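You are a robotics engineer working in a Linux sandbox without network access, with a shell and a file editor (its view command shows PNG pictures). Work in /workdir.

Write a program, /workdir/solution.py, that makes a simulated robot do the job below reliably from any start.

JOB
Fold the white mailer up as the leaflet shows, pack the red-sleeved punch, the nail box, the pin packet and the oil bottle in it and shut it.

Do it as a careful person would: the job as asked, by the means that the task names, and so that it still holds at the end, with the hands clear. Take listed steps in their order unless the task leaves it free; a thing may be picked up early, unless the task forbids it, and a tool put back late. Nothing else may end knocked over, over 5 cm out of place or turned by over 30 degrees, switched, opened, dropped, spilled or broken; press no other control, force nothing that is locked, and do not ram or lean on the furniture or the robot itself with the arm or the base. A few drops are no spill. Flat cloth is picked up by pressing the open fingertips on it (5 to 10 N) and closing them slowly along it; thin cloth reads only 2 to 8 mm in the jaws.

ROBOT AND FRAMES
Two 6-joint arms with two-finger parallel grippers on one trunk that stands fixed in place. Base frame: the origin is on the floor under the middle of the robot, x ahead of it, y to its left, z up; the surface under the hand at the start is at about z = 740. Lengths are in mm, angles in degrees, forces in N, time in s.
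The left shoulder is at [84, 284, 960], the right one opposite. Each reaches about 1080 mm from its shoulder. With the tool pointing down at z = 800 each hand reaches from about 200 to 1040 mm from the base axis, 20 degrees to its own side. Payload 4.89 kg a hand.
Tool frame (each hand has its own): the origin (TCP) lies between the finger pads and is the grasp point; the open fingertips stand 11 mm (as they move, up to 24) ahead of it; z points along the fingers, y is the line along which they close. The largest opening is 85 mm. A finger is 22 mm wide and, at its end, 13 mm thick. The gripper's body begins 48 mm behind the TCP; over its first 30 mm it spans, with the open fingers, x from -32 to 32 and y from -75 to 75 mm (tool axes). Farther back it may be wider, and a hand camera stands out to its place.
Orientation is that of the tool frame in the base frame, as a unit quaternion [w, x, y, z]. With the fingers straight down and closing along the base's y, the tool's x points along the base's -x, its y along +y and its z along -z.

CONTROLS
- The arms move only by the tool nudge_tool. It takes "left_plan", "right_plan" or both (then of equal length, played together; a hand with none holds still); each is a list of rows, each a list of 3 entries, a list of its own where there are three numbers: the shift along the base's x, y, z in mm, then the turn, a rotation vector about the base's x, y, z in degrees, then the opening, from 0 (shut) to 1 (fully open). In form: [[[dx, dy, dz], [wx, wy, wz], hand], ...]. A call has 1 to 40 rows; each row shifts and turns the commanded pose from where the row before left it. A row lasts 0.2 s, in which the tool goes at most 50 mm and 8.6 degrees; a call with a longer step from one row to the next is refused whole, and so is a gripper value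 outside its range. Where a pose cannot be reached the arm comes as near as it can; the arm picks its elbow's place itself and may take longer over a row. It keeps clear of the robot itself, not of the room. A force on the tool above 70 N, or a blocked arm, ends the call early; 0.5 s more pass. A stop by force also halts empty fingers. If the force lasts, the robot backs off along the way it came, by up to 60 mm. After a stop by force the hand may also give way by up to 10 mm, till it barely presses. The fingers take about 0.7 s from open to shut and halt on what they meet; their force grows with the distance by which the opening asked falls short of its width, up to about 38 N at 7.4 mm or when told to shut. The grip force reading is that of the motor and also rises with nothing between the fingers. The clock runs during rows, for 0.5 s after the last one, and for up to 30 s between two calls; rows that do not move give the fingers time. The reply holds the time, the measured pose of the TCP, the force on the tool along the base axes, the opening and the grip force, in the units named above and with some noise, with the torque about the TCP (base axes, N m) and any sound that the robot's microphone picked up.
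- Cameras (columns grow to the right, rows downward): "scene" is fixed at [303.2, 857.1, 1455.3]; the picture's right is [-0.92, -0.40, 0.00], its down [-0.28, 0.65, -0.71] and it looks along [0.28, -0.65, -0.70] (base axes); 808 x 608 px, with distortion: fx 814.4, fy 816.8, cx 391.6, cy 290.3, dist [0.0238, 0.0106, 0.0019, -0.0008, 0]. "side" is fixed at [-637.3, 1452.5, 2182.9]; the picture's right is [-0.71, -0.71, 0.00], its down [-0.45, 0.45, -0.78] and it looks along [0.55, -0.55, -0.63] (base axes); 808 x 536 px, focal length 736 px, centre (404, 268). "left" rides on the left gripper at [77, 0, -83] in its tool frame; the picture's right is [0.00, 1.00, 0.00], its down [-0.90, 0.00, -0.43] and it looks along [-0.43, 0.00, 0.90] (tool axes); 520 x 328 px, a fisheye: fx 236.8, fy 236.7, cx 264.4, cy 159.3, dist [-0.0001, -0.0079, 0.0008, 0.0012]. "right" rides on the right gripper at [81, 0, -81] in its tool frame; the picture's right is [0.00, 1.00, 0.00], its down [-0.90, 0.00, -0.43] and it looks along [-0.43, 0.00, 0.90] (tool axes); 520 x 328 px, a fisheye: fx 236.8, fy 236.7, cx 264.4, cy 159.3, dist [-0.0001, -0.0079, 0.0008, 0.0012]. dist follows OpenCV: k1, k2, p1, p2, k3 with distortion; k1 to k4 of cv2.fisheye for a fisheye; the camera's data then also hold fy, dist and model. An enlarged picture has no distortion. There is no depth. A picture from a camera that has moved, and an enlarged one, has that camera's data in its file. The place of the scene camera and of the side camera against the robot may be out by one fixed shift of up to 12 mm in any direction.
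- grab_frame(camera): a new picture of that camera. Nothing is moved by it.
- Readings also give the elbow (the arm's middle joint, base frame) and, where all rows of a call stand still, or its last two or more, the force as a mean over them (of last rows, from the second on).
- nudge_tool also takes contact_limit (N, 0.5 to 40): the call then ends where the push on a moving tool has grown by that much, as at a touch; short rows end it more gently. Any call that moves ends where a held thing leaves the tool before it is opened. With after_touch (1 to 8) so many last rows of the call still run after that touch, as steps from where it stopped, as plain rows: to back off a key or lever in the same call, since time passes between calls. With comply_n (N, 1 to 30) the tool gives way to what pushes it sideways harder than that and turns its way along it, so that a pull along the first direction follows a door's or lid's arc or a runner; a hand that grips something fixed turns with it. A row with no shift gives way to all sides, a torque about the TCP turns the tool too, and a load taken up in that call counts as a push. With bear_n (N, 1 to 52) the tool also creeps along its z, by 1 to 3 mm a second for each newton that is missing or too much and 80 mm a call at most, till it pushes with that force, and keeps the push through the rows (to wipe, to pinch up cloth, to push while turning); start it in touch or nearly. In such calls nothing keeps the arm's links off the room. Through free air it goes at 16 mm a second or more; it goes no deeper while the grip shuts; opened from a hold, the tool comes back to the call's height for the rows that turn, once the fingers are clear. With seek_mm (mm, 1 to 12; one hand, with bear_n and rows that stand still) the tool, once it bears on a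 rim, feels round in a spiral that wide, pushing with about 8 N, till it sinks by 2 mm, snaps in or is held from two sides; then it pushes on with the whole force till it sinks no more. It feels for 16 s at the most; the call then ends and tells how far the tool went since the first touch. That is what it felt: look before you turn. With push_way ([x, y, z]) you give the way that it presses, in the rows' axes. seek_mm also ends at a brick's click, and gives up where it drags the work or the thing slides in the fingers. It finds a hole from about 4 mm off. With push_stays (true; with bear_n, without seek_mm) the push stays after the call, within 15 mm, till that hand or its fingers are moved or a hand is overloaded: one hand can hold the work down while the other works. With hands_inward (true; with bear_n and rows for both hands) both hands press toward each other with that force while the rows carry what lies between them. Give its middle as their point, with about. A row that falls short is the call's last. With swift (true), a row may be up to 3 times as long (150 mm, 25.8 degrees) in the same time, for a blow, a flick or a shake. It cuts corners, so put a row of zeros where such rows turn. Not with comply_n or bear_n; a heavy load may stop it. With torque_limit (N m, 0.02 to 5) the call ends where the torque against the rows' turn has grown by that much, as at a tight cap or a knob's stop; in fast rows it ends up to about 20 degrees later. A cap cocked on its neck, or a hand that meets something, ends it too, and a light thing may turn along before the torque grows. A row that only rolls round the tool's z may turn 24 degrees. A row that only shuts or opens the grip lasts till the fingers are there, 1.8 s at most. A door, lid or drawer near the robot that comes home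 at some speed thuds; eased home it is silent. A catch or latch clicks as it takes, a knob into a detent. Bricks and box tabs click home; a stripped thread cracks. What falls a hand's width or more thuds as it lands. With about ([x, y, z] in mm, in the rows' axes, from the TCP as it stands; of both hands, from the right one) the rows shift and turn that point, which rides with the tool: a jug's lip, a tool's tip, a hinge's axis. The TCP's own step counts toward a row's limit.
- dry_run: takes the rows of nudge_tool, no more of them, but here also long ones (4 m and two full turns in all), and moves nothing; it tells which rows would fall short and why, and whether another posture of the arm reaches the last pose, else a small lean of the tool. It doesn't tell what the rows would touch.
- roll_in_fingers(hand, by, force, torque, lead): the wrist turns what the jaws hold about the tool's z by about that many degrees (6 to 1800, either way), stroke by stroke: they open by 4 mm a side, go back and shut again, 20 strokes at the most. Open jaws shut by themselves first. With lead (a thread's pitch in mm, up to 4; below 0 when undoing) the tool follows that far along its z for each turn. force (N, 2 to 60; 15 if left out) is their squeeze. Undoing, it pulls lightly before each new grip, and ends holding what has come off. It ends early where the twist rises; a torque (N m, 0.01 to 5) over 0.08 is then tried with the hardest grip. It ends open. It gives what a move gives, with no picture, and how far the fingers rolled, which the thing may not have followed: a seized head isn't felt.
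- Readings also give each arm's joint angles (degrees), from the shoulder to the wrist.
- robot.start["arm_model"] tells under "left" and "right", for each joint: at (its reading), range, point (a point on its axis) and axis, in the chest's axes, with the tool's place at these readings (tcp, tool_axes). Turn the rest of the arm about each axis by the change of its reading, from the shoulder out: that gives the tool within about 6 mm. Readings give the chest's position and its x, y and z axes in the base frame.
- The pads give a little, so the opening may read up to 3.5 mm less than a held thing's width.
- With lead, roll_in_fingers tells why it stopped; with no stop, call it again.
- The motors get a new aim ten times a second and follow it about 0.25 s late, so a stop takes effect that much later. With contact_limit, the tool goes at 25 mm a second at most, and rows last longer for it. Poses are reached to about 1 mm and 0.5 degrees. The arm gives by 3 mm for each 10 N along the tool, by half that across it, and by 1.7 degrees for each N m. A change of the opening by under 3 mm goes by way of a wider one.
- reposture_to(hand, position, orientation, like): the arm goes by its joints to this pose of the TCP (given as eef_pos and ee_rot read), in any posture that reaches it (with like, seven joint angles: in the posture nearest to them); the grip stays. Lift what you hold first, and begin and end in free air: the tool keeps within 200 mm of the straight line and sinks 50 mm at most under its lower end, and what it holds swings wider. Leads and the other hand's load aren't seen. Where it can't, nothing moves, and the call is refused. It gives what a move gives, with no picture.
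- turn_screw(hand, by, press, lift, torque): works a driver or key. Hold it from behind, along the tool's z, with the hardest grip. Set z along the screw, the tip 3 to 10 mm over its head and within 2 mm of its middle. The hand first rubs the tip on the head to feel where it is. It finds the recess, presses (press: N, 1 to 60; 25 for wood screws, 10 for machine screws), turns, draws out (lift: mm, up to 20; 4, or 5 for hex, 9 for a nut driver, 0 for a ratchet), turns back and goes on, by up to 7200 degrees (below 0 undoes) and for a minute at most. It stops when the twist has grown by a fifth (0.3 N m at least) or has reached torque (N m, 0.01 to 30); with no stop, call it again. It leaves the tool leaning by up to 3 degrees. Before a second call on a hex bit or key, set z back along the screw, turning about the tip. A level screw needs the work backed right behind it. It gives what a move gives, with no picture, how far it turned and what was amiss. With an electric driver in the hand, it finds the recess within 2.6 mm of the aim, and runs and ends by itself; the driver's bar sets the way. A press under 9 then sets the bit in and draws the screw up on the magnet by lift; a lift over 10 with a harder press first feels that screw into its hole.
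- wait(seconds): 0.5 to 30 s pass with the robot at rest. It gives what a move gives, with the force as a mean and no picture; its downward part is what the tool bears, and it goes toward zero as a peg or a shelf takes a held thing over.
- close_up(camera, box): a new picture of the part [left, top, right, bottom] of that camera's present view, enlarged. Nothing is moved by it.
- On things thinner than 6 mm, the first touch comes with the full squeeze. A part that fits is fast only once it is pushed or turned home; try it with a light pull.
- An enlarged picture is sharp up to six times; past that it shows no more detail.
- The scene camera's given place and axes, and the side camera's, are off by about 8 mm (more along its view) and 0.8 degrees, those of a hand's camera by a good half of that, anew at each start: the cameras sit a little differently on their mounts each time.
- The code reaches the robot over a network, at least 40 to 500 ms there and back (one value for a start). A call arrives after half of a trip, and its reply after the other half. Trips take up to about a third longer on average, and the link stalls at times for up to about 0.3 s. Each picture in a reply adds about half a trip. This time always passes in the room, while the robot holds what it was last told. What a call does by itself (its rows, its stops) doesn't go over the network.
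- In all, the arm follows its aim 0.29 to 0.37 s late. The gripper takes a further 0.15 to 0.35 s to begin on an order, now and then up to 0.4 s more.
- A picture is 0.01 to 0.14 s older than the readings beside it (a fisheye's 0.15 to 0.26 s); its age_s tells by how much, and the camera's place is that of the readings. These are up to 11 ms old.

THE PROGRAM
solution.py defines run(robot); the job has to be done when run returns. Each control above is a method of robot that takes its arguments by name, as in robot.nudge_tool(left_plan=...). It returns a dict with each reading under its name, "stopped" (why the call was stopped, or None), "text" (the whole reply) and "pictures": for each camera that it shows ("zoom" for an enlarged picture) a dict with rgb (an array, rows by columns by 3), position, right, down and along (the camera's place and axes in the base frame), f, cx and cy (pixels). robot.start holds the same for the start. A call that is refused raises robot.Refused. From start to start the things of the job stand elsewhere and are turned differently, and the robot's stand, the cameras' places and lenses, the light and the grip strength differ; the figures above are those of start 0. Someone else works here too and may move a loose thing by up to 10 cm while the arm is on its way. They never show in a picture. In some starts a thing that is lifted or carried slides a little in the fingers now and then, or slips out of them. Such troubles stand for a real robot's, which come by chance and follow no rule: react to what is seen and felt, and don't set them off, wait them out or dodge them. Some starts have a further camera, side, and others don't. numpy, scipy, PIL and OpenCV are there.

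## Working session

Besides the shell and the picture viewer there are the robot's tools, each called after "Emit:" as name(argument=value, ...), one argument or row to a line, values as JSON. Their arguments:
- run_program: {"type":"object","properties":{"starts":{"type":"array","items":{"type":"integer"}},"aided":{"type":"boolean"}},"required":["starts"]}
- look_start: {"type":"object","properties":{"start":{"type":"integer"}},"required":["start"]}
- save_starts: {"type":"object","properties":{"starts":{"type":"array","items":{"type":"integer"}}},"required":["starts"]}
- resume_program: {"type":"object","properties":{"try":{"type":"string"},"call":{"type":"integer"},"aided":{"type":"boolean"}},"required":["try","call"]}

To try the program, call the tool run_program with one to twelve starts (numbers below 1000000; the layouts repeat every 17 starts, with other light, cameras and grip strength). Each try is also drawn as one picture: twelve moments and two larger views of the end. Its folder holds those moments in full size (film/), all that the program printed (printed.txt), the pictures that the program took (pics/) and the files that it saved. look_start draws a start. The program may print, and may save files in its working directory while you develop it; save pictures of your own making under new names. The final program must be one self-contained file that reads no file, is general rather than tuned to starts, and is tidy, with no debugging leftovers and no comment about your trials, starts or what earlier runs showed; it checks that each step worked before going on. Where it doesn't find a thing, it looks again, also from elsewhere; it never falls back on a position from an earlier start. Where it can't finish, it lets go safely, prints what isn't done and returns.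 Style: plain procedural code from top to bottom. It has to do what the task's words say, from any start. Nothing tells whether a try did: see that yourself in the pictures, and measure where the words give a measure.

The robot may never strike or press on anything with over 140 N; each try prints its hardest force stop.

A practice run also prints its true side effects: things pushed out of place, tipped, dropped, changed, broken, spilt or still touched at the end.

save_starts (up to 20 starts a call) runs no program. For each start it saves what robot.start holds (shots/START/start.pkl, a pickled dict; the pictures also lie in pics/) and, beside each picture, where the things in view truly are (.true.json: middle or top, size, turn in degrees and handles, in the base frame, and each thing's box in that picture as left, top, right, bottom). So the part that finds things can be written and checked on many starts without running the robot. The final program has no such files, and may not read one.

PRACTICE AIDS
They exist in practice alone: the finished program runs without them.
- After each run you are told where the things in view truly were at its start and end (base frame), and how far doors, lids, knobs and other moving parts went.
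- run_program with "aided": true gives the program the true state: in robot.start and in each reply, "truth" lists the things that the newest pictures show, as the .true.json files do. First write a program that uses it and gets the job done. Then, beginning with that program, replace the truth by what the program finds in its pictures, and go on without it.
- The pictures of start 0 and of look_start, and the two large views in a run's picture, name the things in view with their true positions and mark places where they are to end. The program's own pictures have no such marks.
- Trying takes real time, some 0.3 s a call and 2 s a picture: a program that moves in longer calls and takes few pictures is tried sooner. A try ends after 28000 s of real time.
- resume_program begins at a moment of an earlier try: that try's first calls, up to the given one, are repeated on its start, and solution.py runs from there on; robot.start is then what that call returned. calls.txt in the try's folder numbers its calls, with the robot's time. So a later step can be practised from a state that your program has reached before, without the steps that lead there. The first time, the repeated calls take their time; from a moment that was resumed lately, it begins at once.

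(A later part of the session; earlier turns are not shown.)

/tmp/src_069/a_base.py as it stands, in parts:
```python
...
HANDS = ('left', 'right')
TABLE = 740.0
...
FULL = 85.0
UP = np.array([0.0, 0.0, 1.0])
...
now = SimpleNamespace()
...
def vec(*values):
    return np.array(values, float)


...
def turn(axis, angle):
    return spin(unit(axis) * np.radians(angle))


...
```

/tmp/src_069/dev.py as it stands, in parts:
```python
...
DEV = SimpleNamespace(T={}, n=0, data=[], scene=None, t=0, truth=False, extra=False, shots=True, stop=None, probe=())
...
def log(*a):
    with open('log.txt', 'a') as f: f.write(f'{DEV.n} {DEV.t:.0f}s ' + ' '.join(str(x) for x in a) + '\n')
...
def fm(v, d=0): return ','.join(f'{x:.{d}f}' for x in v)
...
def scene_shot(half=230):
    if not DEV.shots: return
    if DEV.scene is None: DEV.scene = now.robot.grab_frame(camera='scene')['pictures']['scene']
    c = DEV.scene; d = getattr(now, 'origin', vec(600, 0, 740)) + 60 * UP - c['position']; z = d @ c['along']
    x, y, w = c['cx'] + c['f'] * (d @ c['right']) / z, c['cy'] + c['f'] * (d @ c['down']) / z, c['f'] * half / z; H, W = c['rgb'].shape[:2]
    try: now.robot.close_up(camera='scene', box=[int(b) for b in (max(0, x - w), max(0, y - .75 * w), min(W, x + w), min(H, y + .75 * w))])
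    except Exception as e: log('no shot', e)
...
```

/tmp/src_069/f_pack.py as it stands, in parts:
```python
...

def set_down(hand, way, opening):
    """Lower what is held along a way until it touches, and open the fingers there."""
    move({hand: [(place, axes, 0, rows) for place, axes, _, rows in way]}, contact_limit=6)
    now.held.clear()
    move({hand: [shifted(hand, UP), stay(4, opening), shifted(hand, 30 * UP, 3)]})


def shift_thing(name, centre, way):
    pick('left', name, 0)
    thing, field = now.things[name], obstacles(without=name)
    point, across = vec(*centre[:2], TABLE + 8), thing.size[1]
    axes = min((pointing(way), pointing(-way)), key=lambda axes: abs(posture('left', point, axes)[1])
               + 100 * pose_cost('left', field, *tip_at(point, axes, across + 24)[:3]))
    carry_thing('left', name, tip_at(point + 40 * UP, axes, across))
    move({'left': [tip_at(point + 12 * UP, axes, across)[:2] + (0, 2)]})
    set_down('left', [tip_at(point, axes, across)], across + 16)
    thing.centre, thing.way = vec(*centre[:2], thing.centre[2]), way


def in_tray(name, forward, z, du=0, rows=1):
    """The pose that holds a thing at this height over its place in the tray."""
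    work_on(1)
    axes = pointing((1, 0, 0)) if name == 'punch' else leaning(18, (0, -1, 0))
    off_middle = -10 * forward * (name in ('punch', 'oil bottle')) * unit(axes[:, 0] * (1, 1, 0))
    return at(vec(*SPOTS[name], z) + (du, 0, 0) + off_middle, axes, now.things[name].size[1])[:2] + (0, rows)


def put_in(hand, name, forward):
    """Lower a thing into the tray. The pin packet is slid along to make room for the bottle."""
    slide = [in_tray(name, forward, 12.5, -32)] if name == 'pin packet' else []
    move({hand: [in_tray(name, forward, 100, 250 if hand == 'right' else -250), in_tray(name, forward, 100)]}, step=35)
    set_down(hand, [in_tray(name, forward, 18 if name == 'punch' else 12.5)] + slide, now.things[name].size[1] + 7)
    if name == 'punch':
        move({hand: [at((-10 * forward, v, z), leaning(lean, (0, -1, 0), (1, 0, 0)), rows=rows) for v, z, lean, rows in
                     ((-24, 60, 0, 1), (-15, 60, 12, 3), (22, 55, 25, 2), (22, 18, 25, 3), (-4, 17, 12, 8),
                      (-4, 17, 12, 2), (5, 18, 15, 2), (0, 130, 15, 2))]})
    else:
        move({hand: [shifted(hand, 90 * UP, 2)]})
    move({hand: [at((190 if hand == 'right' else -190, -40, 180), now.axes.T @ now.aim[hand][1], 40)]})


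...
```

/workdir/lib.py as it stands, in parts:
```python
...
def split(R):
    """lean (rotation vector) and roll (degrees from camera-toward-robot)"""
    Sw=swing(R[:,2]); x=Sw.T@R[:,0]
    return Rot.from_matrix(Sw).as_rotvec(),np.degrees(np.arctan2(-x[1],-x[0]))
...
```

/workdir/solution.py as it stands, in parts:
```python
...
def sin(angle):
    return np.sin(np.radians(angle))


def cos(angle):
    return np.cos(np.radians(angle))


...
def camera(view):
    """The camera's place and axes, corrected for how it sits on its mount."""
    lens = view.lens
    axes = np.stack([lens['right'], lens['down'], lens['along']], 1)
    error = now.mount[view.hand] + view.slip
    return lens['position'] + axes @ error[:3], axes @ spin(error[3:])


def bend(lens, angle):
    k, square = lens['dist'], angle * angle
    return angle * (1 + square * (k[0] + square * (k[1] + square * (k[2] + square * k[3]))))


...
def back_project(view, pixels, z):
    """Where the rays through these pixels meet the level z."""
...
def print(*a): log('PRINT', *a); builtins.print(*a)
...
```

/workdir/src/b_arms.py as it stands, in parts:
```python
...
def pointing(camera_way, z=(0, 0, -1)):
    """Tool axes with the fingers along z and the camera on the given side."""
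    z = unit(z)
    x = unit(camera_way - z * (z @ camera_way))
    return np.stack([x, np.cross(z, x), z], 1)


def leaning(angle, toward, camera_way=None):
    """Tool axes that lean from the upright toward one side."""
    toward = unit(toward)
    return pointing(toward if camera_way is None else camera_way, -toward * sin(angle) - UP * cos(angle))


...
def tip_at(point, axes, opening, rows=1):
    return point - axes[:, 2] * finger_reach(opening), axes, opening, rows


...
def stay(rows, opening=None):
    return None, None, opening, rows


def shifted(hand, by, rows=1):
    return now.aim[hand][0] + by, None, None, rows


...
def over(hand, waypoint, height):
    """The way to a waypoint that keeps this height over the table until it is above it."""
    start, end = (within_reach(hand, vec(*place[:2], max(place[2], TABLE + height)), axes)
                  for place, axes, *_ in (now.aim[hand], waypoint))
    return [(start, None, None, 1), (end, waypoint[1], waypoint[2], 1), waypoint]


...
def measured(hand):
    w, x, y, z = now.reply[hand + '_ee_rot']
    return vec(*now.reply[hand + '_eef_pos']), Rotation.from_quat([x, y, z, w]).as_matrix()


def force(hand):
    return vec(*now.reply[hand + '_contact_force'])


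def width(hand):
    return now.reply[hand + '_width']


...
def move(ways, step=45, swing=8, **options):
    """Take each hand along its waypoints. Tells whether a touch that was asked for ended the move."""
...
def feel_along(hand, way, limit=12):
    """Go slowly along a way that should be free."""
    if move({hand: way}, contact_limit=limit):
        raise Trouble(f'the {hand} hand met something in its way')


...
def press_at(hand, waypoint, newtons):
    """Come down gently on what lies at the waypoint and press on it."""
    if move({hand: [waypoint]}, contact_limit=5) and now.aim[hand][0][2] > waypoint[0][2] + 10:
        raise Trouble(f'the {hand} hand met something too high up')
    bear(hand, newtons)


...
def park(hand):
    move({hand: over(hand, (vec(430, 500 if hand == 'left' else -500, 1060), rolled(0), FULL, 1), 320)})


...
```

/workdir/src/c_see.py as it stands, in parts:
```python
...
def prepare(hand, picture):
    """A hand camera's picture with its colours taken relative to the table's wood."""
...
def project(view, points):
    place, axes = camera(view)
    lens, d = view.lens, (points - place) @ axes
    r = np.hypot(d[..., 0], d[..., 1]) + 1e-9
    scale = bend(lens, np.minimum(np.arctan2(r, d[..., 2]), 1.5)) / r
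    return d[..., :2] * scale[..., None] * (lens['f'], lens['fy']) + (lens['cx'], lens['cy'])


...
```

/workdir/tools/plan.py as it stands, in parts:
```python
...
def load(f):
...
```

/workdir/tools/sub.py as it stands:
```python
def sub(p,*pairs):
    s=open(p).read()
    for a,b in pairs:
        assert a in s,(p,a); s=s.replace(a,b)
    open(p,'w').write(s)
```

```bash
cd /workdir; python3 - <<'E'
import sys; sys.path.insert(0,'tools')
from sub import sub
sub('src/f_pack.py',
('''def set_down(hand, way, opening):
    """Lower what is held along a way until it touches, and open the fingers there."""
    move({hand: [(place, axes, 0, rows) for place, axes, _, rows in way]}, contact_limit=6)
    now.held.clear()
''','''def set_down(hand, goal, opening, slide=None):
    """Lower what is held until it touches, slide it along if so asked, and open the fingers there."""
    touched = move({hand: [goal[:2] + (0, 1)]}, contact_limit=6)
    if slide is not None:
        move({hand: [shifted(hand, 2 * touched * UP)]})
        move({hand: [shifted(hand, slide)]}, contact_limit=6)
    now.held.clear()
'''),
("set_down('left', [tip_at(point, axes, across)], across + 16)","set_down('left', tip_at(point, axes, across), across + 16)"),
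('''def in_tray(name, forward, z, du=0, rows=1):''','''def in_tray(name, forward, z, du=0):'''),
('''now.things[name].size[1])[:2] + (0, rows)''','''now.things[name].size[1])[:2] + (0, 1)'''),
('''    slide = [in_tray(name, forward, 12.5, -32)] if name == 'pin packet' else []
''','''    slide = -32 * now.axes[:, 0] if name == 'pin packet' else None
'''),
('''    set_down(hand, [in_tray(name, forward, 18 if name == 'punch' else 12.5)] + slide, now.things[name].size[1] + 7)
''','''    set_down(hand, in_tray(name, forward, 18 if name == 'punch' else 12.5), now.things[name].size[1] + 7, slide)
'''))
E
cp -r src src_073; for r in 064 066; do ./lg $r 200 | tail -14; done; ls runs/066_start15/pics | head -40 | tr '\n' ' '; ls runs/06[0-3]_start10/pics | tr '\n' ' ' | cut -c1-900
```

```text
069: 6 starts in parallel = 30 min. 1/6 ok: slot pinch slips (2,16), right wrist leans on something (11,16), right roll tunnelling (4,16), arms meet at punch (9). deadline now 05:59
069: room WALL ~10 mm behind table back edge (x=926 in layout 16); front-wall lay-down needs hand pitch ~4 deg (pinch pops out)
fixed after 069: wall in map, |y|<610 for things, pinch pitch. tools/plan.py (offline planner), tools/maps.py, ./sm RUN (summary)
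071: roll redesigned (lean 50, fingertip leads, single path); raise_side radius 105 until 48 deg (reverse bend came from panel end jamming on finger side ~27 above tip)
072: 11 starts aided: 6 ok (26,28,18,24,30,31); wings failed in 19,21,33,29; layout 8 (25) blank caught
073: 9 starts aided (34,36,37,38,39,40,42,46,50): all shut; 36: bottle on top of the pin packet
7 16s 24 L 3,-12,0 R -4,0,34 M 1,1,0 -116.0 [861.0, 334.0, 873.0] -89.0 0
8 18s 36 L 0,-25,-1 R -3,12,31 M 2,6,0 -116.0 [861.0, 334.0, 873.0] -89.0 0
9 19s    * slide_leaflet_off:1705<attempt:307<free_blank:1499 row 3 (right hand): the force on the tool passed its limit at 70 N (t
9 19s PRINT slide_leaflet_off: stopped in row 3 (right hand): the force on the tool passed its limit at 70 N (the readings are from after the stop); the commanded pose is now the measured one
slide_leaflet_off: stopped in row 3 (right hand): the force on the tool passed its limit at 70 N (the readings are from after the stop); the commanded pose is now the measured one
064_start7 17:42
0 0s find at 710,-143 -27.2 err -3.3,-3.3,10.2 -0.2  [0.99 2.5]
0 0s things 
5 18s    * slide_leaflet_off:1702<attempt:307<free_blank:1499 row 3 (left hand): the force on the tool changed by as much as was as
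6 20s 12 L -4,-1,4 R -4,-1,34 M 0,1,0 -26.0 [858.0, 354.0, 873.0] -87.0 0
7 22s 24 L -0,-10,2 R -2,1,35 M 1,2,0 -26.0 [858.0, 354.0, 873.0] -87.0 0
8 24s    * slide_leaflet_off:1705<attempt:307<free_blank:1499 row 3 (right hand): the force on the tool passed its limit at 70 N (t
8 24s PRINT slide_leaflet_off: stopped in row 3 (right hand): the force on the tool passed its limit at 70 N (the readings are from after the stop); the commanded pose is now the measured one
slide_leaflet_off: stopped in row 3 (right hand): the force on the tool passed its limit at 70 N (the readings are from after the stop); the commanded pose is now the measured one
066_start15 17:42
4 14s width 36.7
6 18s 8 L -1,-1,2 R 2,10,21 w 36.7 M 0,-5,0 -116.0
7 20s 16 L -5,-10,2 R 6,17,21 w 36.7 M -1,-10,1 -116.0
8 22s 24 L -9,-18,2 R 11,25,20 w 36.7 M -2,-15,1 -116.0
9 24s 32 L -12,-27,2 R 13,33,21 w 36.7 M -4,-20,1 -116.0
10 26s 40 L -16,-34,3 R 17,41,20 w 36.7 M -5,-25,1 -115.0
11 28s 48 L -16,-42,3 R 21,49,21 w 36.7 M -6,-30,1 -115.0
12 30s 56 L -21,-51,4 R 24,55,20 w 36.7 M -8,-36,1 -115.0
13 31s    * bear:262<real_run:1712<run:1689 row 5 (right hand): the force on the tool passed its limit at 72 N (t
13 31s PRINT STOP stopped in row 5 (right hand): the force on the tool passed its limit at 72 N (the readings are from after the stop); the commanded pose is now the measured one
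STOP stopped in row 5 (right hand): the force on the tool passed its limit at 72 N (the readings are from after the stop); the commanded pose is now the measured onels: cannot access 'runs/066_start15/pics': No such file or directory
ls: cannot access 'runs/06[0-3]_start10/pics': No such file or directory
```

Emit:
look_start(
  start=15,
)

```text
t: 0.0
left_eef_pos: [712.4, 241.4, 985.2]
left_ee_rot: [0.0, 0.0, 1.0, 0.0]
left_contact_force: [-0.7, 0.8, 0.4]
left_ft_torque: [-0.02, 0.03, 0.03]
left_width: 85.1
left_grasp_force: 0.1
left_joint angles: [3.9, 26.3, 0.0, 80.7, 106.9, 90.0, 3.9]
left_elbow: [246.1, 399.8, 1341.4]
right_eef_pos: [543.6, -301.3, 992.2]
right_ee_rot: [-0.001, 0.0, 1.0, 0.0]
right_contact_force: [-0.2, 0.2, 0.3]
right_ft_torque: [-0.03, -0.01, 0.0]
right_width: 85.0
right_grasp_force: 0.1
right_joint angles: [-1.9, 2.3, 0.0, 110.4, 112.6, 90.0, -1.9]
right_elbow: [79.1, -412.4, 1385.8]
chest position: [0.6, -0.9, 960.2]
chest axes: [[1.0, 0.0004, 0.0], [-0.0004, 1.0, 0.0], [0.0, 0.0, 1.0]]
pictures: runs/074_start15/pics/000_scene.png, runs/074_start15/pics/000_right.png, runs/074_start15/pics/000_left.png, runs/074_start15/pics/000_side.png
```

```bash
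cd /workdir; ls runs/066_start15 runs/062_start10 runs/074_start15/pics shots/10/pics; python3 - <<'E'
from PIL import Image
a=Image.open('shots/15/pics/000_left.png').convert('RGB').resize((1040,656),Image.BICUBIC)
b=Image.open('shots/10/pics/000_left.png').convert('RGB').resize((1040,656),Image.BICUBIC)
c=Image.open('shots/15/pics/000_scene.png').convert('RGB').crop((100,130,500,450)).resize((820,656),Image.BICUBIC)
d=Image.open('shots/10/pics/000_scene.png').convert('RGB').crop((100,130,500,450)).resize((820,656),Image.BICUBIC)
s=Image.new('RGB',(1860,1312)); s.paste(a,(0,0)); s.paste(c,(1040,0)); s.paste(b,(0,656)); s.paste(d,(1040,656)); s.save('v/s.png')
E
```

```text
runs/062_start10:
calls.txt
data.pkl
film.png
log.txt
printed.txt
solution.py
trace.txt

runs/066_start15:
calls.txt
data.pkl
film.png
log.txt
printed.txt
solution.py
trace.txt

runs/074_start15/pics:
000_left.json
000_left.png
000_right.json
000_right.png
000_scene.json
000_scene.png
000_side.json
000_side.png

shots/10/pics:
000_left.json
000_left.png
000_left.true.json
000_right.json
000_right.png
000_right.true.json
000_scene.json
000_scene.png
000_scene.true.json
000_side.json
000_side.png
000_side.true.json
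```

View /workdir/v/s.png

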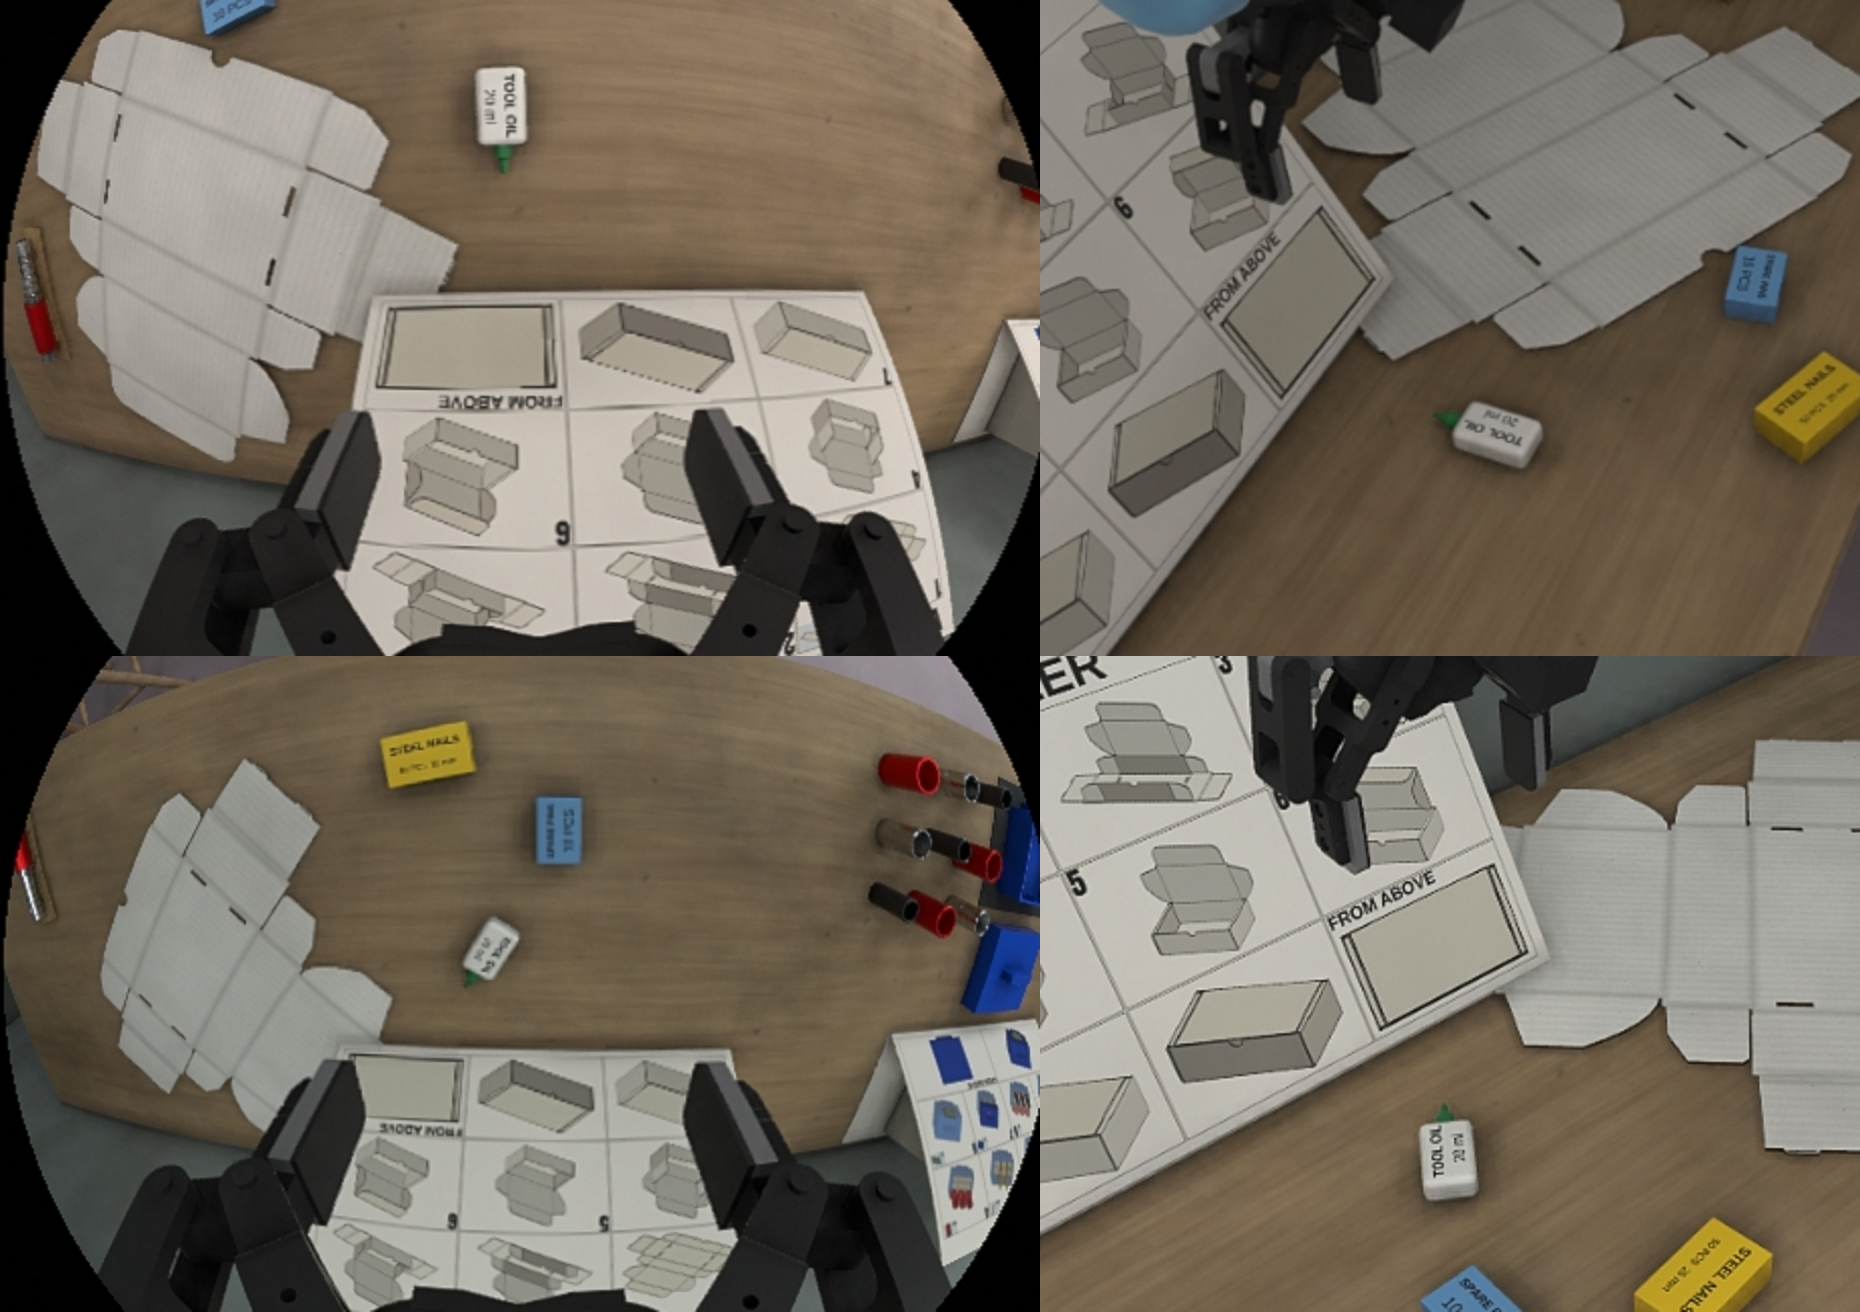

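```bash
cd /workdir; cat > e/leaf.py <<'E'

def init(robot):
    vars(now).update(robot=robot, reply=robot.start, held={}, clicks=0, rehearsal=None, wood={}, calibrated=False,
                     mount={hand: np.zeros(6) for hand in HANDS}, side=1, things={})
    now.aim = {hand: (*measured(hand), min(FULL, width(hand))) for hand in HANDS}
def corner():
    L = DEV.T['leaflet']; a = turn(UP, L['yaw'])
    return vec(*L['centre'][:2], TABLE) + a @ (210, -96.5, 0), a
def zoom(hand, point, half=45):
    v = prepare(hand, now.robot.grab_frame(camera=hand)['pictures'][hand]); x, y = project(v, point)
    now.robot.close_up(camera=hand, box=[int(b) for b in (max(0, x - half), max(0, y - .7 * half), min(520, x + half), min(328, y + .7 * half))])
def real_run(robot):
    init(robot); robot.grab_frame(camera='scene')
    log(DEV.T['leaflet']); log(DEV.T['white mailer'])
    park('left')
    for off, lean, cam in (((15, -110, 50), 65, (-1, 0, 0)), ((-10, -100, 50), 65, (1, 0, 0))):
        c, a = corner()
        move({'right': over('right', (c + off, leaning(lean, (0, -1, 0), cam), FULL, 1), 200) + [stay(3)]})
        c, a = corner(); log(fm(c), DEV.T['leaflet'], DEV.T['white mailer'])
        zoom('right', c + (20, 0, 5))
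        move({'right': [shifted('right', vec(0, -60, 120))]})
E
./mk2 src/dev.py e/leaf.py
```

```text
1695 solution.py
```

Emit:
run_program(
  starts=[15,10],
  aided=true,
)

```text
start 15: the program ran to its end; ended at 17 s after 10 calls; force stops 0; side effects: none; picture: runs/075_start15/film.png
truly, at the start (base frame, mm): white mailer middle [673.0, -43.0, 743.0], turned -116.0 degrees; red-sleeved punch middle [755.0, -332.0, 762.0], turned 172.0 degrees; white mailer inside top [676.0, -45.0, 745.0], turned -116.0 degrees; nail box middle [452.0, 122.0, 751.0], turned -111.0 degrees; pin packet middle [527.0, 29.0, 749.0], turned 101.0 degrees; oil bottle middle [641.0, 225.0, 749.0], turned 2.0 degrees; leaflet middle [861.0, 334.0, 873.0], turned -89.0 degrees; white mailer right inner wall middle [581.0, -228.0, 743.0], turned to -0.0 degrees (shut 90.0, open 0.0); white mailer left inner wall middle [764.0, 142.0, 744.0], turned to 0.9 degrees (shut 90.0, open 0.0); white mailer right wall top middle [596.0, -198.0, 743.0], turned to -0.1 degrees (shut 90.0, open 0.0); white mailer left wall top middle [750.0, 112.0, 743.0], turned to -0.0 degrees (shut 90.0, open 0.0); white mailer left front ear middle [652.0, 114.0, 742.0], turned to 0.3 degrees (shut 90.0, open 0.0); white mailer right outer wall middle [611.0, -168.0, 743.0], turned to -0.0 degrees (shut 90.0, open 0.0); white mailer left outer wall middle [734.0, 82.0, 743.0], turned to -0.0 degrees (shut 90.0, open 0.0); white mailer right back ear middle [693.0, -200.0, 745.0], turned to -0.0 degrees (shut 90.0, open 0.0); white mailer right front ear middle [536.0, -121.0, 742.0], turned to 0.1 degrees (shut 90.0, open 0.0)
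truly, at the end (base frame, mm): white mailer middle [676.0, -40.0, 743.0], turned -116.0 degrees; red-sleeved punch middle [755.0, -332.0, 762.0], turned 172.0 degrees; white mailer inside top [679.0, -42.0, 745.0], turned -116.0 degrees; nail box middle [452.0, 122.0, 751.0], turned -111.0 degrees; pin packet middle [527.0, 29.0, 749.0], turned 101.0 degrees; oil bottle middle [641.0, 225.0, 749.0], turned 2.0 degrees; white mailer back wall middle [756.0, -80.0, 744.0], turned to -2.0 degrees (shut 90.0, open 0.0); white mailer left back ear middle [813.0, 38.0, 745.0], turned to 0.1 degrees (shut 90.0, open 0.0); white mailer lid middle [835.0, -119.0, 743.0], turned to -0.5 degrees (shut 90.0, open 0.0); white mailer left outer wall middle [738.0, 84.0, 743.0], turned to -0.0 degrees (shut 90.0, open 0.0); white mailer left lid wing middle [889.0, -13.0, 743.0], turned to 0.0 degrees (shut 90.0, open 0.0); white mailer left wall top middle [753.0, 115.0, 743.0], turned to 0.1 degrees (shut 90.0, open 0.0); white mailer front wall middle [596.0, 0.0, 742.0], turned to 1.5 degrees (shut 90.0, open 0.0); white mailer right back ear middle [696.0, -197.0, 745.0], turned to 0.1 degrees (shut 90.0, open 0.0); white mailer left inner wall middle [768.0, 144.0, 743.0], turned to 0.6 degrees (shut 90.0, open 0.0); white mailer left front ear middle [655.0, 116.0, 742.0], turned to 0.3 degrees (shut 90.0, open 0.0)
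truly, parts that move: white mailer right inner wall turns from 90 (shut) to 0 (open) degrees: -0 at the start, -0 to -0 on the way, -0 at the end; white mailer left inner wall turns from 90 (shut) to 0 (open) degrees: 0.9 at the start, 0.7 to 0.9 on the way, 0.7 at the end; white mailer right wall top turns from 90 (shut) to 0 (open) degrees: -0.1 at the start, -0.1 to -0.1 on the way, -0.1 at the end; white mailer left wall top turns from 90 (shut) to 0 (open) degrees: -0 at the start, -0.1 to -0 on the way, -0.1 at the end; white mailer left front ear turns from 90 (shut) to 0 (open) degrees: 0.3 at the start, 0.3 to 0.3 on the way, 0.3 at the end; white mailer right outer wall turns from 90 (shut) to 0 (open) degrees: -0 at the start, -0 to -0 on the way, -0 at the end; white mailer left outer wall turns from 90 (shut) to 0 (open) degrees: -0 at the start, -0 to -0 on the way, -0 at the end; white mailer right back ear turns from 90 (shut) to 0 (open) degrees: -0 at the start, -0 to -0 on the way, -0 at the end

start 10: the program ran to its end; ended at 19 s after 10 calls; force stops 0; side effects: none; picture: runs/075_start10/film.png
truly, at the start (base frame, mm): white mailer middle [650.0, -16.0, 743.0], turned -44.0 degrees; red-sleeved punch middle [500.0, -309.0, 762.0], turned 8.0 degrees; white mailer inside top [653.0, -13.0, 745.0], turned -44.0 degrees; nail box middle [463.0, 291.0, 751.0], turned 98.0 degrees; pin packet middle [528.0, 397.0, 749.0], turned -179.0 degrees; oil bottle middle [644.0, 333.0, 749.0], turned -32.0 degrees; white mailer right front ear middle [682.0, -171.0, 745.0], turned to -0.0 degrees (shut 90.0, open 0.0); white mailer right wall top middle [774.0, -137.0, 744.0], turned to -0.5 degrees (shut 90.0, open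 0.0); white mailer right inner wall middle [798.0, -160.0, 743.0], turned to -0.1 degrees (shut 90.0, open 0.0); white mailer right outer wall middle [750.0, -113.0, 744.0], turned to -1.5 degrees (shut 90.0, open 0.0); white mailer front wall middle [588.0, -80.0, 743.0], turned to 0.1 degrees (shut 90.0, open 0.0); punch rest middle [500.0, -308.0, 745.0], turned 8.0 degrees; white mailer right back ear middle [805.0, -44.0, 745.0], turned to -0.3 degrees (shut 90.0, open 0.0); leaflet middle [844.0, 379.0, 873.0], turned -91.0 degrees; white mailer left lid wing middle [689.0, 195.0, 742.0], turned to -0.0 degrees (shut 90.0, open 0.0); white mailer back wall middle [713.0, 48.0, 743.0], turned to 0.2 degrees (shut 90.0, open 0.0)
truly, at the end (base frame, mm): white mailer middle [656.0, 1.0, 746.0], turned -41.0 degrees; red-sleeved punch middle [500.0, -309.0, 762.0], turned 8.0 degrees; white mailer inside top [658.0, 4.0, 747.0], turned -41.0 degrees; nail box middle [463.0, 291.0, 751.0], turned 98.0 degrees; pin packet middle [528.0, 397.0, 749.0], turned -179.0 degrees; oil bottle middle [644.0, 333.0, 749.0], turned -32.0 degrees; white mailer back wall middle [715.0, 69.0, 746.0], turned to 0.0 degrees (shut 90.0, open 0.0); white mailer right back ear middle [813.0, -19.0, 750.0], turned to -0.1 degrees (shut 90.0, open 0.0); white mailer right outer wall middle [761.0, -90.0, 750.0], turned to -1.6 degrees (shut 90.0, open 0.0); white mailer lid middle [772.0, 135.0, 747.0], turned to 1.6 degrees (shut 90.0, open 0.0); white mailer right lid wing middle [863.0, 57.0, 752.0], turned to -0.0 degrees (shut 90.0, open 0.0); white mailer right wall top middle [786.0, -112.0, 750.0], turned to -0.3 degrees (shut 90.0, open 0.0); white mailer front wall middle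 [597.0, -66.0, 746.0], turned to 0.3 degrees (shut 90.0, open 0.0); white mailer right inner wall middle [811.0, -134.0, 750.0], turned to -0.0 degrees (shut 90.0, open 0.0); white mailer right front ear middle [697.0, -152.0, 751.0], turned to 0.0 degrees (shut 90.0, open 0.0); white mailer left back ear middle [615.0, 154.0, 742.0], turned to 2.0 degrees (shut 90.0, open 0.0)
truly, parts that move: white mailer right front ear turns from 90 (shut) to 0 (open) degrees: -0 at the start, -0 to -0 on the way, -0 at the end; white mailer right wall top turns from 90 (shut) to 0 (open) degrees: -0.5 at the start, -0.5 to -0.5 on the way, -0.5 at the end; white mailer right inner wall turns from 90 (shut) to 0 (open) degrees: -0.1 at the start, -0.1 to -0.1 on the way, -0.1 at the end; white mailer right outer wall turns from 90 (shut) to 0 (open) degrees: -1.5 at the start, -1.5 to -1.5 on the way, -1.5 at the end; white mailer front wall turns from 90 (shut) to 0 (open) degrees: 0.1 at the start, 0.1 to 0.1 on the way, 0.1 at the end; white mailer right back ear turns from 90 (shut) to 0 (open) degrees: -0.3 at the start, -0.3 to -0.3 on the way, -0.3 at the end; white mailer left lid wing turns from 90 (shut) to 0 (open) degrees: -0 at the start, -0 to -0 on the way, -0 at the end; white mailer back wall turns from 90 (shut) to 0 (open) degrees: 0.2 at the start, 0.2 to 0.3 on the way, 0.3 at the end
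```

```bash
cd /workdir; ./lg 075 330; ls runs/075*/pics | tr '\n' ' '; python3 - <<'E'
from PIL import Image; import glob
fs=[f for s in (15,10) for f in sorted(glob.glob(f'runs/075_start{s}/pics/*zoom*.png'))]
s=Image.new('RGB',(1500,1060))
for i,f in enumerate(fs): s.paste(Image.open(f).convert('RGB').resize((750,530),Image.BICUBIC),(750*(i%2),530*(i//2)))
s.save('v/s.png')
E
```

```text
075_start10 17:44
1 0s {'name': 'leaflet', 'centre': [844.0, 379.0, 873.0], 'size': [420.0, 193.0, 265.0], 'yaw': -91.0, 'tilt': 0, 'foot_top_z': [740.0, 1005.0], 't': 0.0}
1 0s {'name': 'white mailer', 'centre': [650.0, -16.0, 743.0], 'size': [216.0, 118.0, 3.0], 'yaw': -44.0, 'tilt': 1, 'foot_top_z': [740.0, 746.0], 't': 0.0}
3 7s 744,171,740 {'name': 'leaflet', 'centre': [844.0, 379.0, 873.0], 'size': [420.0, 193.0, 265.0], 'yaw': -91.0, 'tilt': 0, 'foot_top_z': [740.0, 1005.0], 't': 0.0} {'name': 'white mailer', 'centre': [660.0, -11.0, 742.0], 'size': [216.0, 118.0, 3.0], 'yaw': -42.0, 'tilt': 0, 'foot_top_z': [740.0, 743.0], 't': 6.8}
7 16s 744,171,740 {'name': 'leaflet', 'centre': [844.0, 379.0, 873.0], 'size': [420.0, 193.0, 265.0], 'yaw': -91.0, 'tilt': 0, 'foot_top_z': [740.0, 1005.0], 't': 0.0} {'name': 'white mailer', 'centre': [657.0, -1.0, 741.0], 'size': [216.0, 118.0, 3.0], 'yaw': -41.0, 'tilt': 0, 'foot_top_z': [740.0, 743.0], 't': 16.2}
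075_start15 17:44
1 0s {'name': 'leaflet', 'centre': [861.0, 334.0, 873.0], 'size': [420.0, 193.0, 265.0], 'yaw': -89.0, 'tilt': 0, 'foot_top_z': [740.0, 1005.0], 't': 0.0}
1 0s {'name': 'white mailer', 'centre': [673.0, -43.0, 743.0], 'size': [216.0, 118.0, 3.0], 'yaw': -116.0, 'tilt': 2, 'foot_top_z': [740.0, 746.0], 't': 0.0}
3 7s 768,122,740 {'name': 'leaflet', 'centre': [861.0, 334.0, 873.0], 'size': [420.0, 193.0, 265.0], 'yaw': -89.0, 'tilt': 0, 'foot_top_z': [740.0, 1005.0], 't': 0.0} {'name': 'white mailer', 'centre': [675.0, -41.0, 742.0], 'size': [216.0, 118.0, 3.0], 'yaw': -116.0, 'tilt': 0, 'foot_top_z': [740.0, 743.0], 't': 7.3}
7 16s 768,122,740 {'name': 'leaflet', 'centre': [861.0, 334.0, 873.0], 'size': [420.0, 193.0, 265.0], 'yaw': -89.0, 'tilt': 0, 'foot_top_z': [740.0, 1005.0], 't': 0.0} {'name': 'white mailer', 'centre': [676.0, -40.0, 741.0], 'size': [216.0, 118.0, 3.0], 'yaw': -116.0, 'tilt': 0, 'foot_top_z': [740.0, 743.0], 't': 15.8}
runs/075_start10/pics: 000_left.json 000_left.png 000_right.json 000_right.png 000_scene.json 000_scene.png 000_side.json 000_side.png 001_scene.json 001_scene.png 005_right.json 005_right.png 006_zoom.json 006_zoom.png 010_right.json 010_right.png 011_zoom.json 011_zoom.png  runs/075_start15/pics: 000_left.json 000_left.png 000_right.json 000_right.png 000_scene.json 000_scene.png 000_side.json 000_side.png 001_scene.json 001_scene.png 005_right.json 005_right.png 006_zoom.json 006_zoom.png 010_right.json 010_right.png 011_zoom.json 011_zoom.png 
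```

View /workdir/v/s.png

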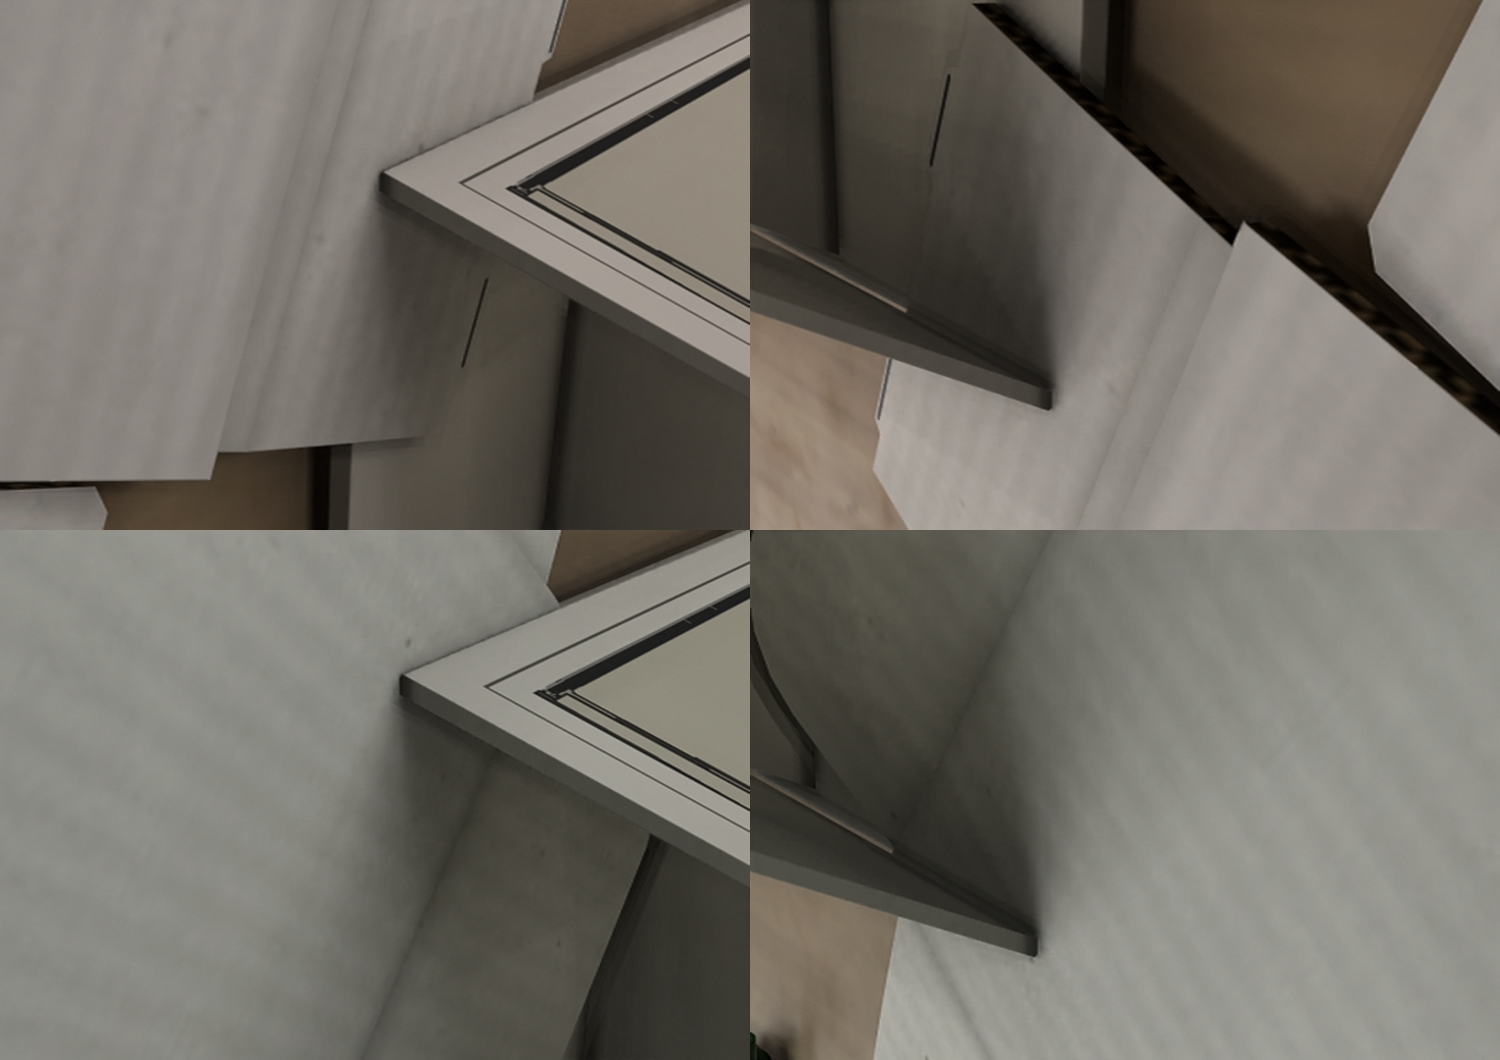

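```bash
cd /workdir; python3 - <<'E'
from PIL import Image; import glob
fs=[f'runs/075_start{s}/pics/{n}_right.png' for s in (15,10) for n in ('005','010')]
s=Image.new('RGB',(1600,1000))
for i,f in enumerate(fs): s.paste(Image.open(f).convert('RGB').crop((100,40,420,240)).resize((800,500),Image.BICUBIC).point(lambda v:255*(v/255)**0.6),(800*(i%2),500*(i//2)))
s.save('v/s.png')
E
```

```text
(no output)
```

View /workdir/v/s.png

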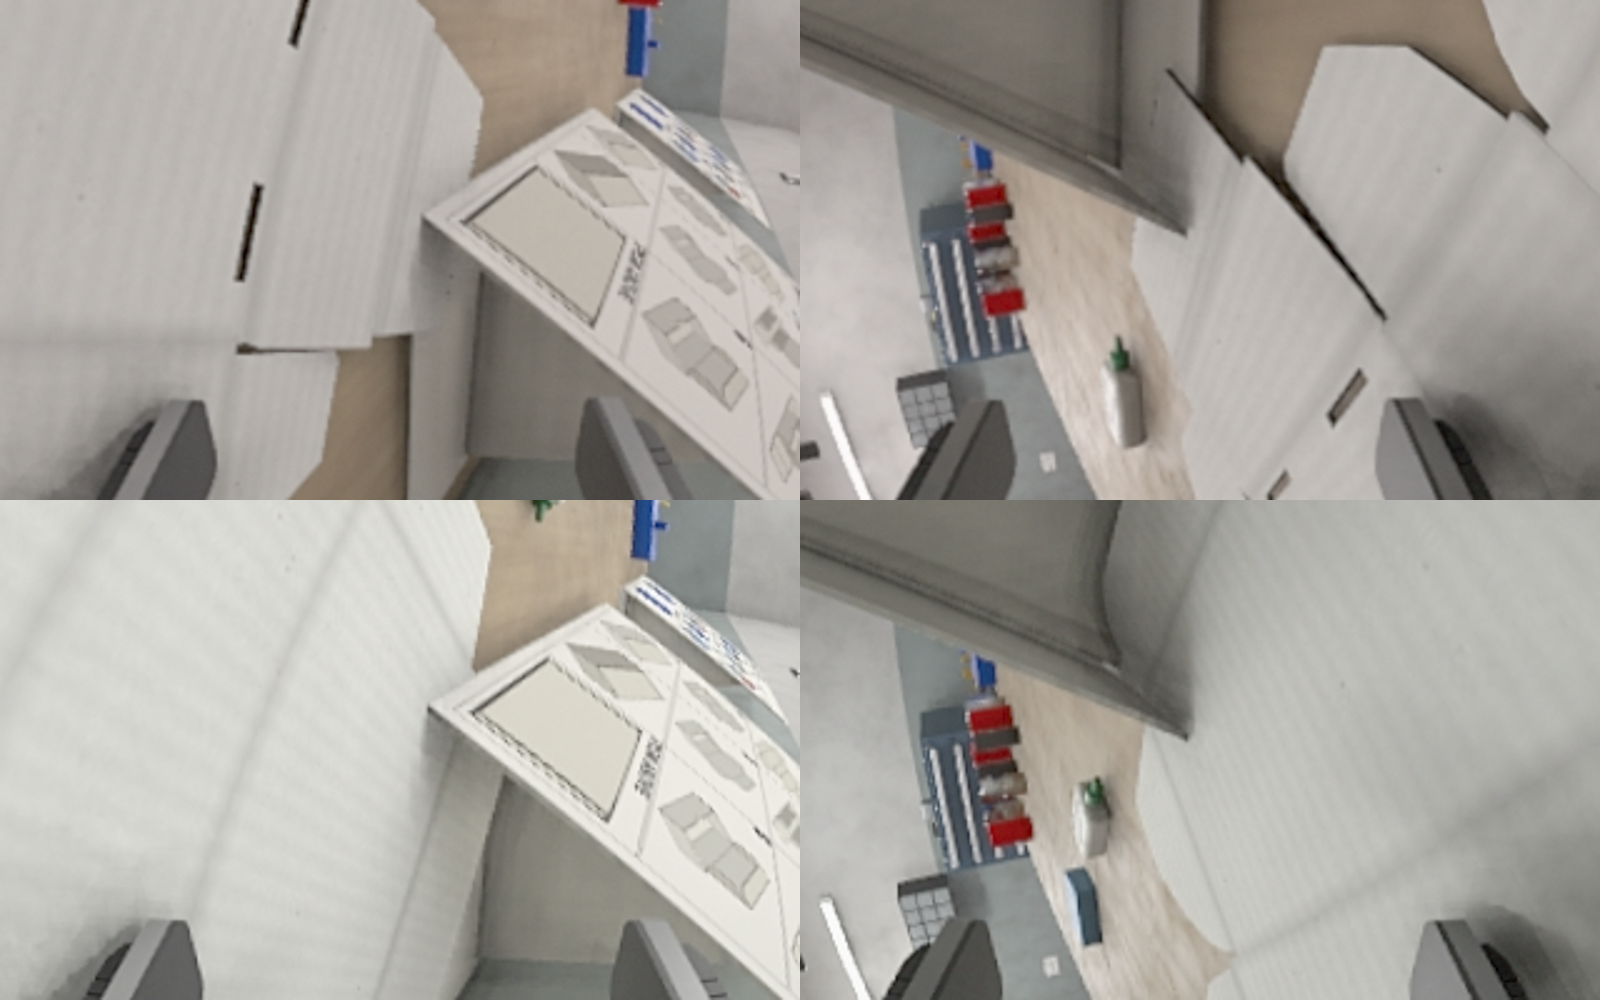

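```bash
cd /workdir; cat > /tmp/m.py <<'E'
import sys,json
exec(open('tools/ev.py').read().split("if __name__")[0])
now.mount={h:np.zeros(6) for h in HANDS}
def ray(f,px):
    j=json.load(open(f)); v=SimpleNamespace(hand='right',slip=np.zeros(6),lens={k:(np.array(x) if isinstance(x,list) else x) for k,x in j.items()})
    p=back_project(v,np.array([px],float),0)[0]; o=camera(v)[0]
    lens=v.lens; d=(np.array([px],float)-(lens['cx'],lens['cy']))/(lens['f'],lens['fy']); r=np.linalg.norm(d); a=2*r-bend(lens,r)
    return o, camera(v)[1]@np.r_[d[0]/r*np.sin(a),np.cos(a)]
f='runs/075_start15/pics/005_right.json'
P=lambda x,y:(x/2.5+100,y/2.5+40)
o,d=ray(f,P(426,215)); c=o+d*(745-o[2])/d[2]; print('corner',c)
for p in ((600,345),(800,497)):
    o,d=ray(f,P(*p)); print(o+d*(c[1]-o[1])/d[1])
for p in ((410,338),(408,450),(468,453),(480,280)):
    o,d=ray(f,P(*p)); print('plate',o+d*(744-o[2])/d[2])
E
python3 /tmp/m.py; sed -n '/^def real_run/,$p' runs/066_start15/solution.py | tail -32
```

```text
corner [772.51000062 126.35676215 745.        ]
[810.07828587 126.35676215 814.23587251]
[857.82236206 126.35676215 908.82440883]
plate [818.68958009 115.29332445 744.        ]
plate [873.59505528 113.55401076 744.        ]
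plate [938.38745592 194.26275824 744.        ]
plate [826.25846245 194.92380329 744.        ]
def real_run(robot):
    vars(now).update(robot=robot, reply=robot.start, held={}, clicks=0, rehearsal=None, wood={}, calibrated=False,
                     mount={hand: np.zeros(6) for hand in HANDS}, side=1, things={})
    now.aim = {hand: (*measured(hand), min(FULL, width(hand))) for hand in HANDS}
    def true():
        m = DEV.T['white mailer']; set_frame(m['centre'], m['yaw'])
    def slots(h, o=26, rows=1, u=101):
        return at((u, 0, h), leaning(45, (1, 0, 0), (-1, 0, 0)), o, x=-11, rows=rows)
    true()
    x, y = 772, 122
    move({'right': over('right', slots(24, 48, u=99), 160), 'left': over('left', beside_leaflet(x, y - 35, 110), 150)})
    true()
    press_at('right', slots(7, 48, u=99), 5)
    bear('right', 5, [shifted('right', 6 * now.axes[:, 0], 4), shifted('right', 0, 4), stay(8, 26), stay(4)])
    log('width', width('right'))
    if width('right') < 33: return
    move({'left': [beside_leaflet(x, y - 35), beside_leaflet(x, y - 13, 20)]}, step=15)
    m0 = vec(*DEV.T['white mailer']['centre'])
    for d in range(8, 100, 8):
        bear('right', 20, [shifted('right', vec(-1.5, -8, 0), 4), stay(2)])
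        m = vec(*DEV.T['white mailer']['centre']) - m0
        log(d, 'L', fm(force('left')), 'R', fm(force('right')), 'w', width('right'), 'M', fm(m), DEV.T['white mailer']['yaw'])
        if width('right') < 33: break
    scene_shot(300)
    robot.grab_frame(camera='left'); log(DEV.T['leaflet'])
def withdraw(): scene_shot(300)
```

```bash
cd /workdir; python3 - <<'E'
s=open('e/leaf.py').read().split('def real_run')[0]
s+='''def real_run(robot):
    init(robot); robot.grab_frame(camera='scene')
    c, a = corner()
    back, side = a[:, 1], a[:, 0]
    e, n = back * sin(27.5) + UP * cos(27.5), -back * cos(27.5) + UP * sin(27.5)
    axes = pointing(e, -side * cos(20) - e * sin(20))
    def at_board(depth, opening, rows=1): return tip_at(c + e * 85 - side * depth, axes, opening, rows)
    lax = leaning(30, -back - 0.3 * side)
    move({'right': over('right', at_board(-60, 44), 200), 'left': over('left', tip_at(c - 16 * back + 5 * side + 25 * UP, lax, 0), 200)})
    press_at('left', tip_at(c - 16 * back + 5 * side + 6 * UP, lax, 0), 45)
    log('pressed', fm(measured('left')[0]), fm(force('left')), DEV.T['leaflet'])
    feel_along('right', [at_board(24, 44)])
    move({'right': [at_board(24, 0, 5), stay(3)]})
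    log('grip', width('right'), fm(force('right')), fm(force('left')))
    zoom('right', c + (20, 0, 5), 60)
    for d in range(2, 31, 2):
        move({'right': [shifted('right', 2 * UP, 2), stay(3)]})
        log(d, 'R', fm(measured('right')[0]), fm(force('right')), width('right'), 'L', fm(measured('left')[0]), fm(force('left')))
        if force('right')[2] < -52: break
    zoom('right', c + (20, 0, 5), 60); zoom('left', c + (20, 0, 5), 60)
    scene_shot(300)
def withdraw(): scene_shot(300)
'''
open('e/leaf.py','w').write(s)
E
./mk2 src/dev.py e/leaf.py
```

```text
1707 solution.py
```

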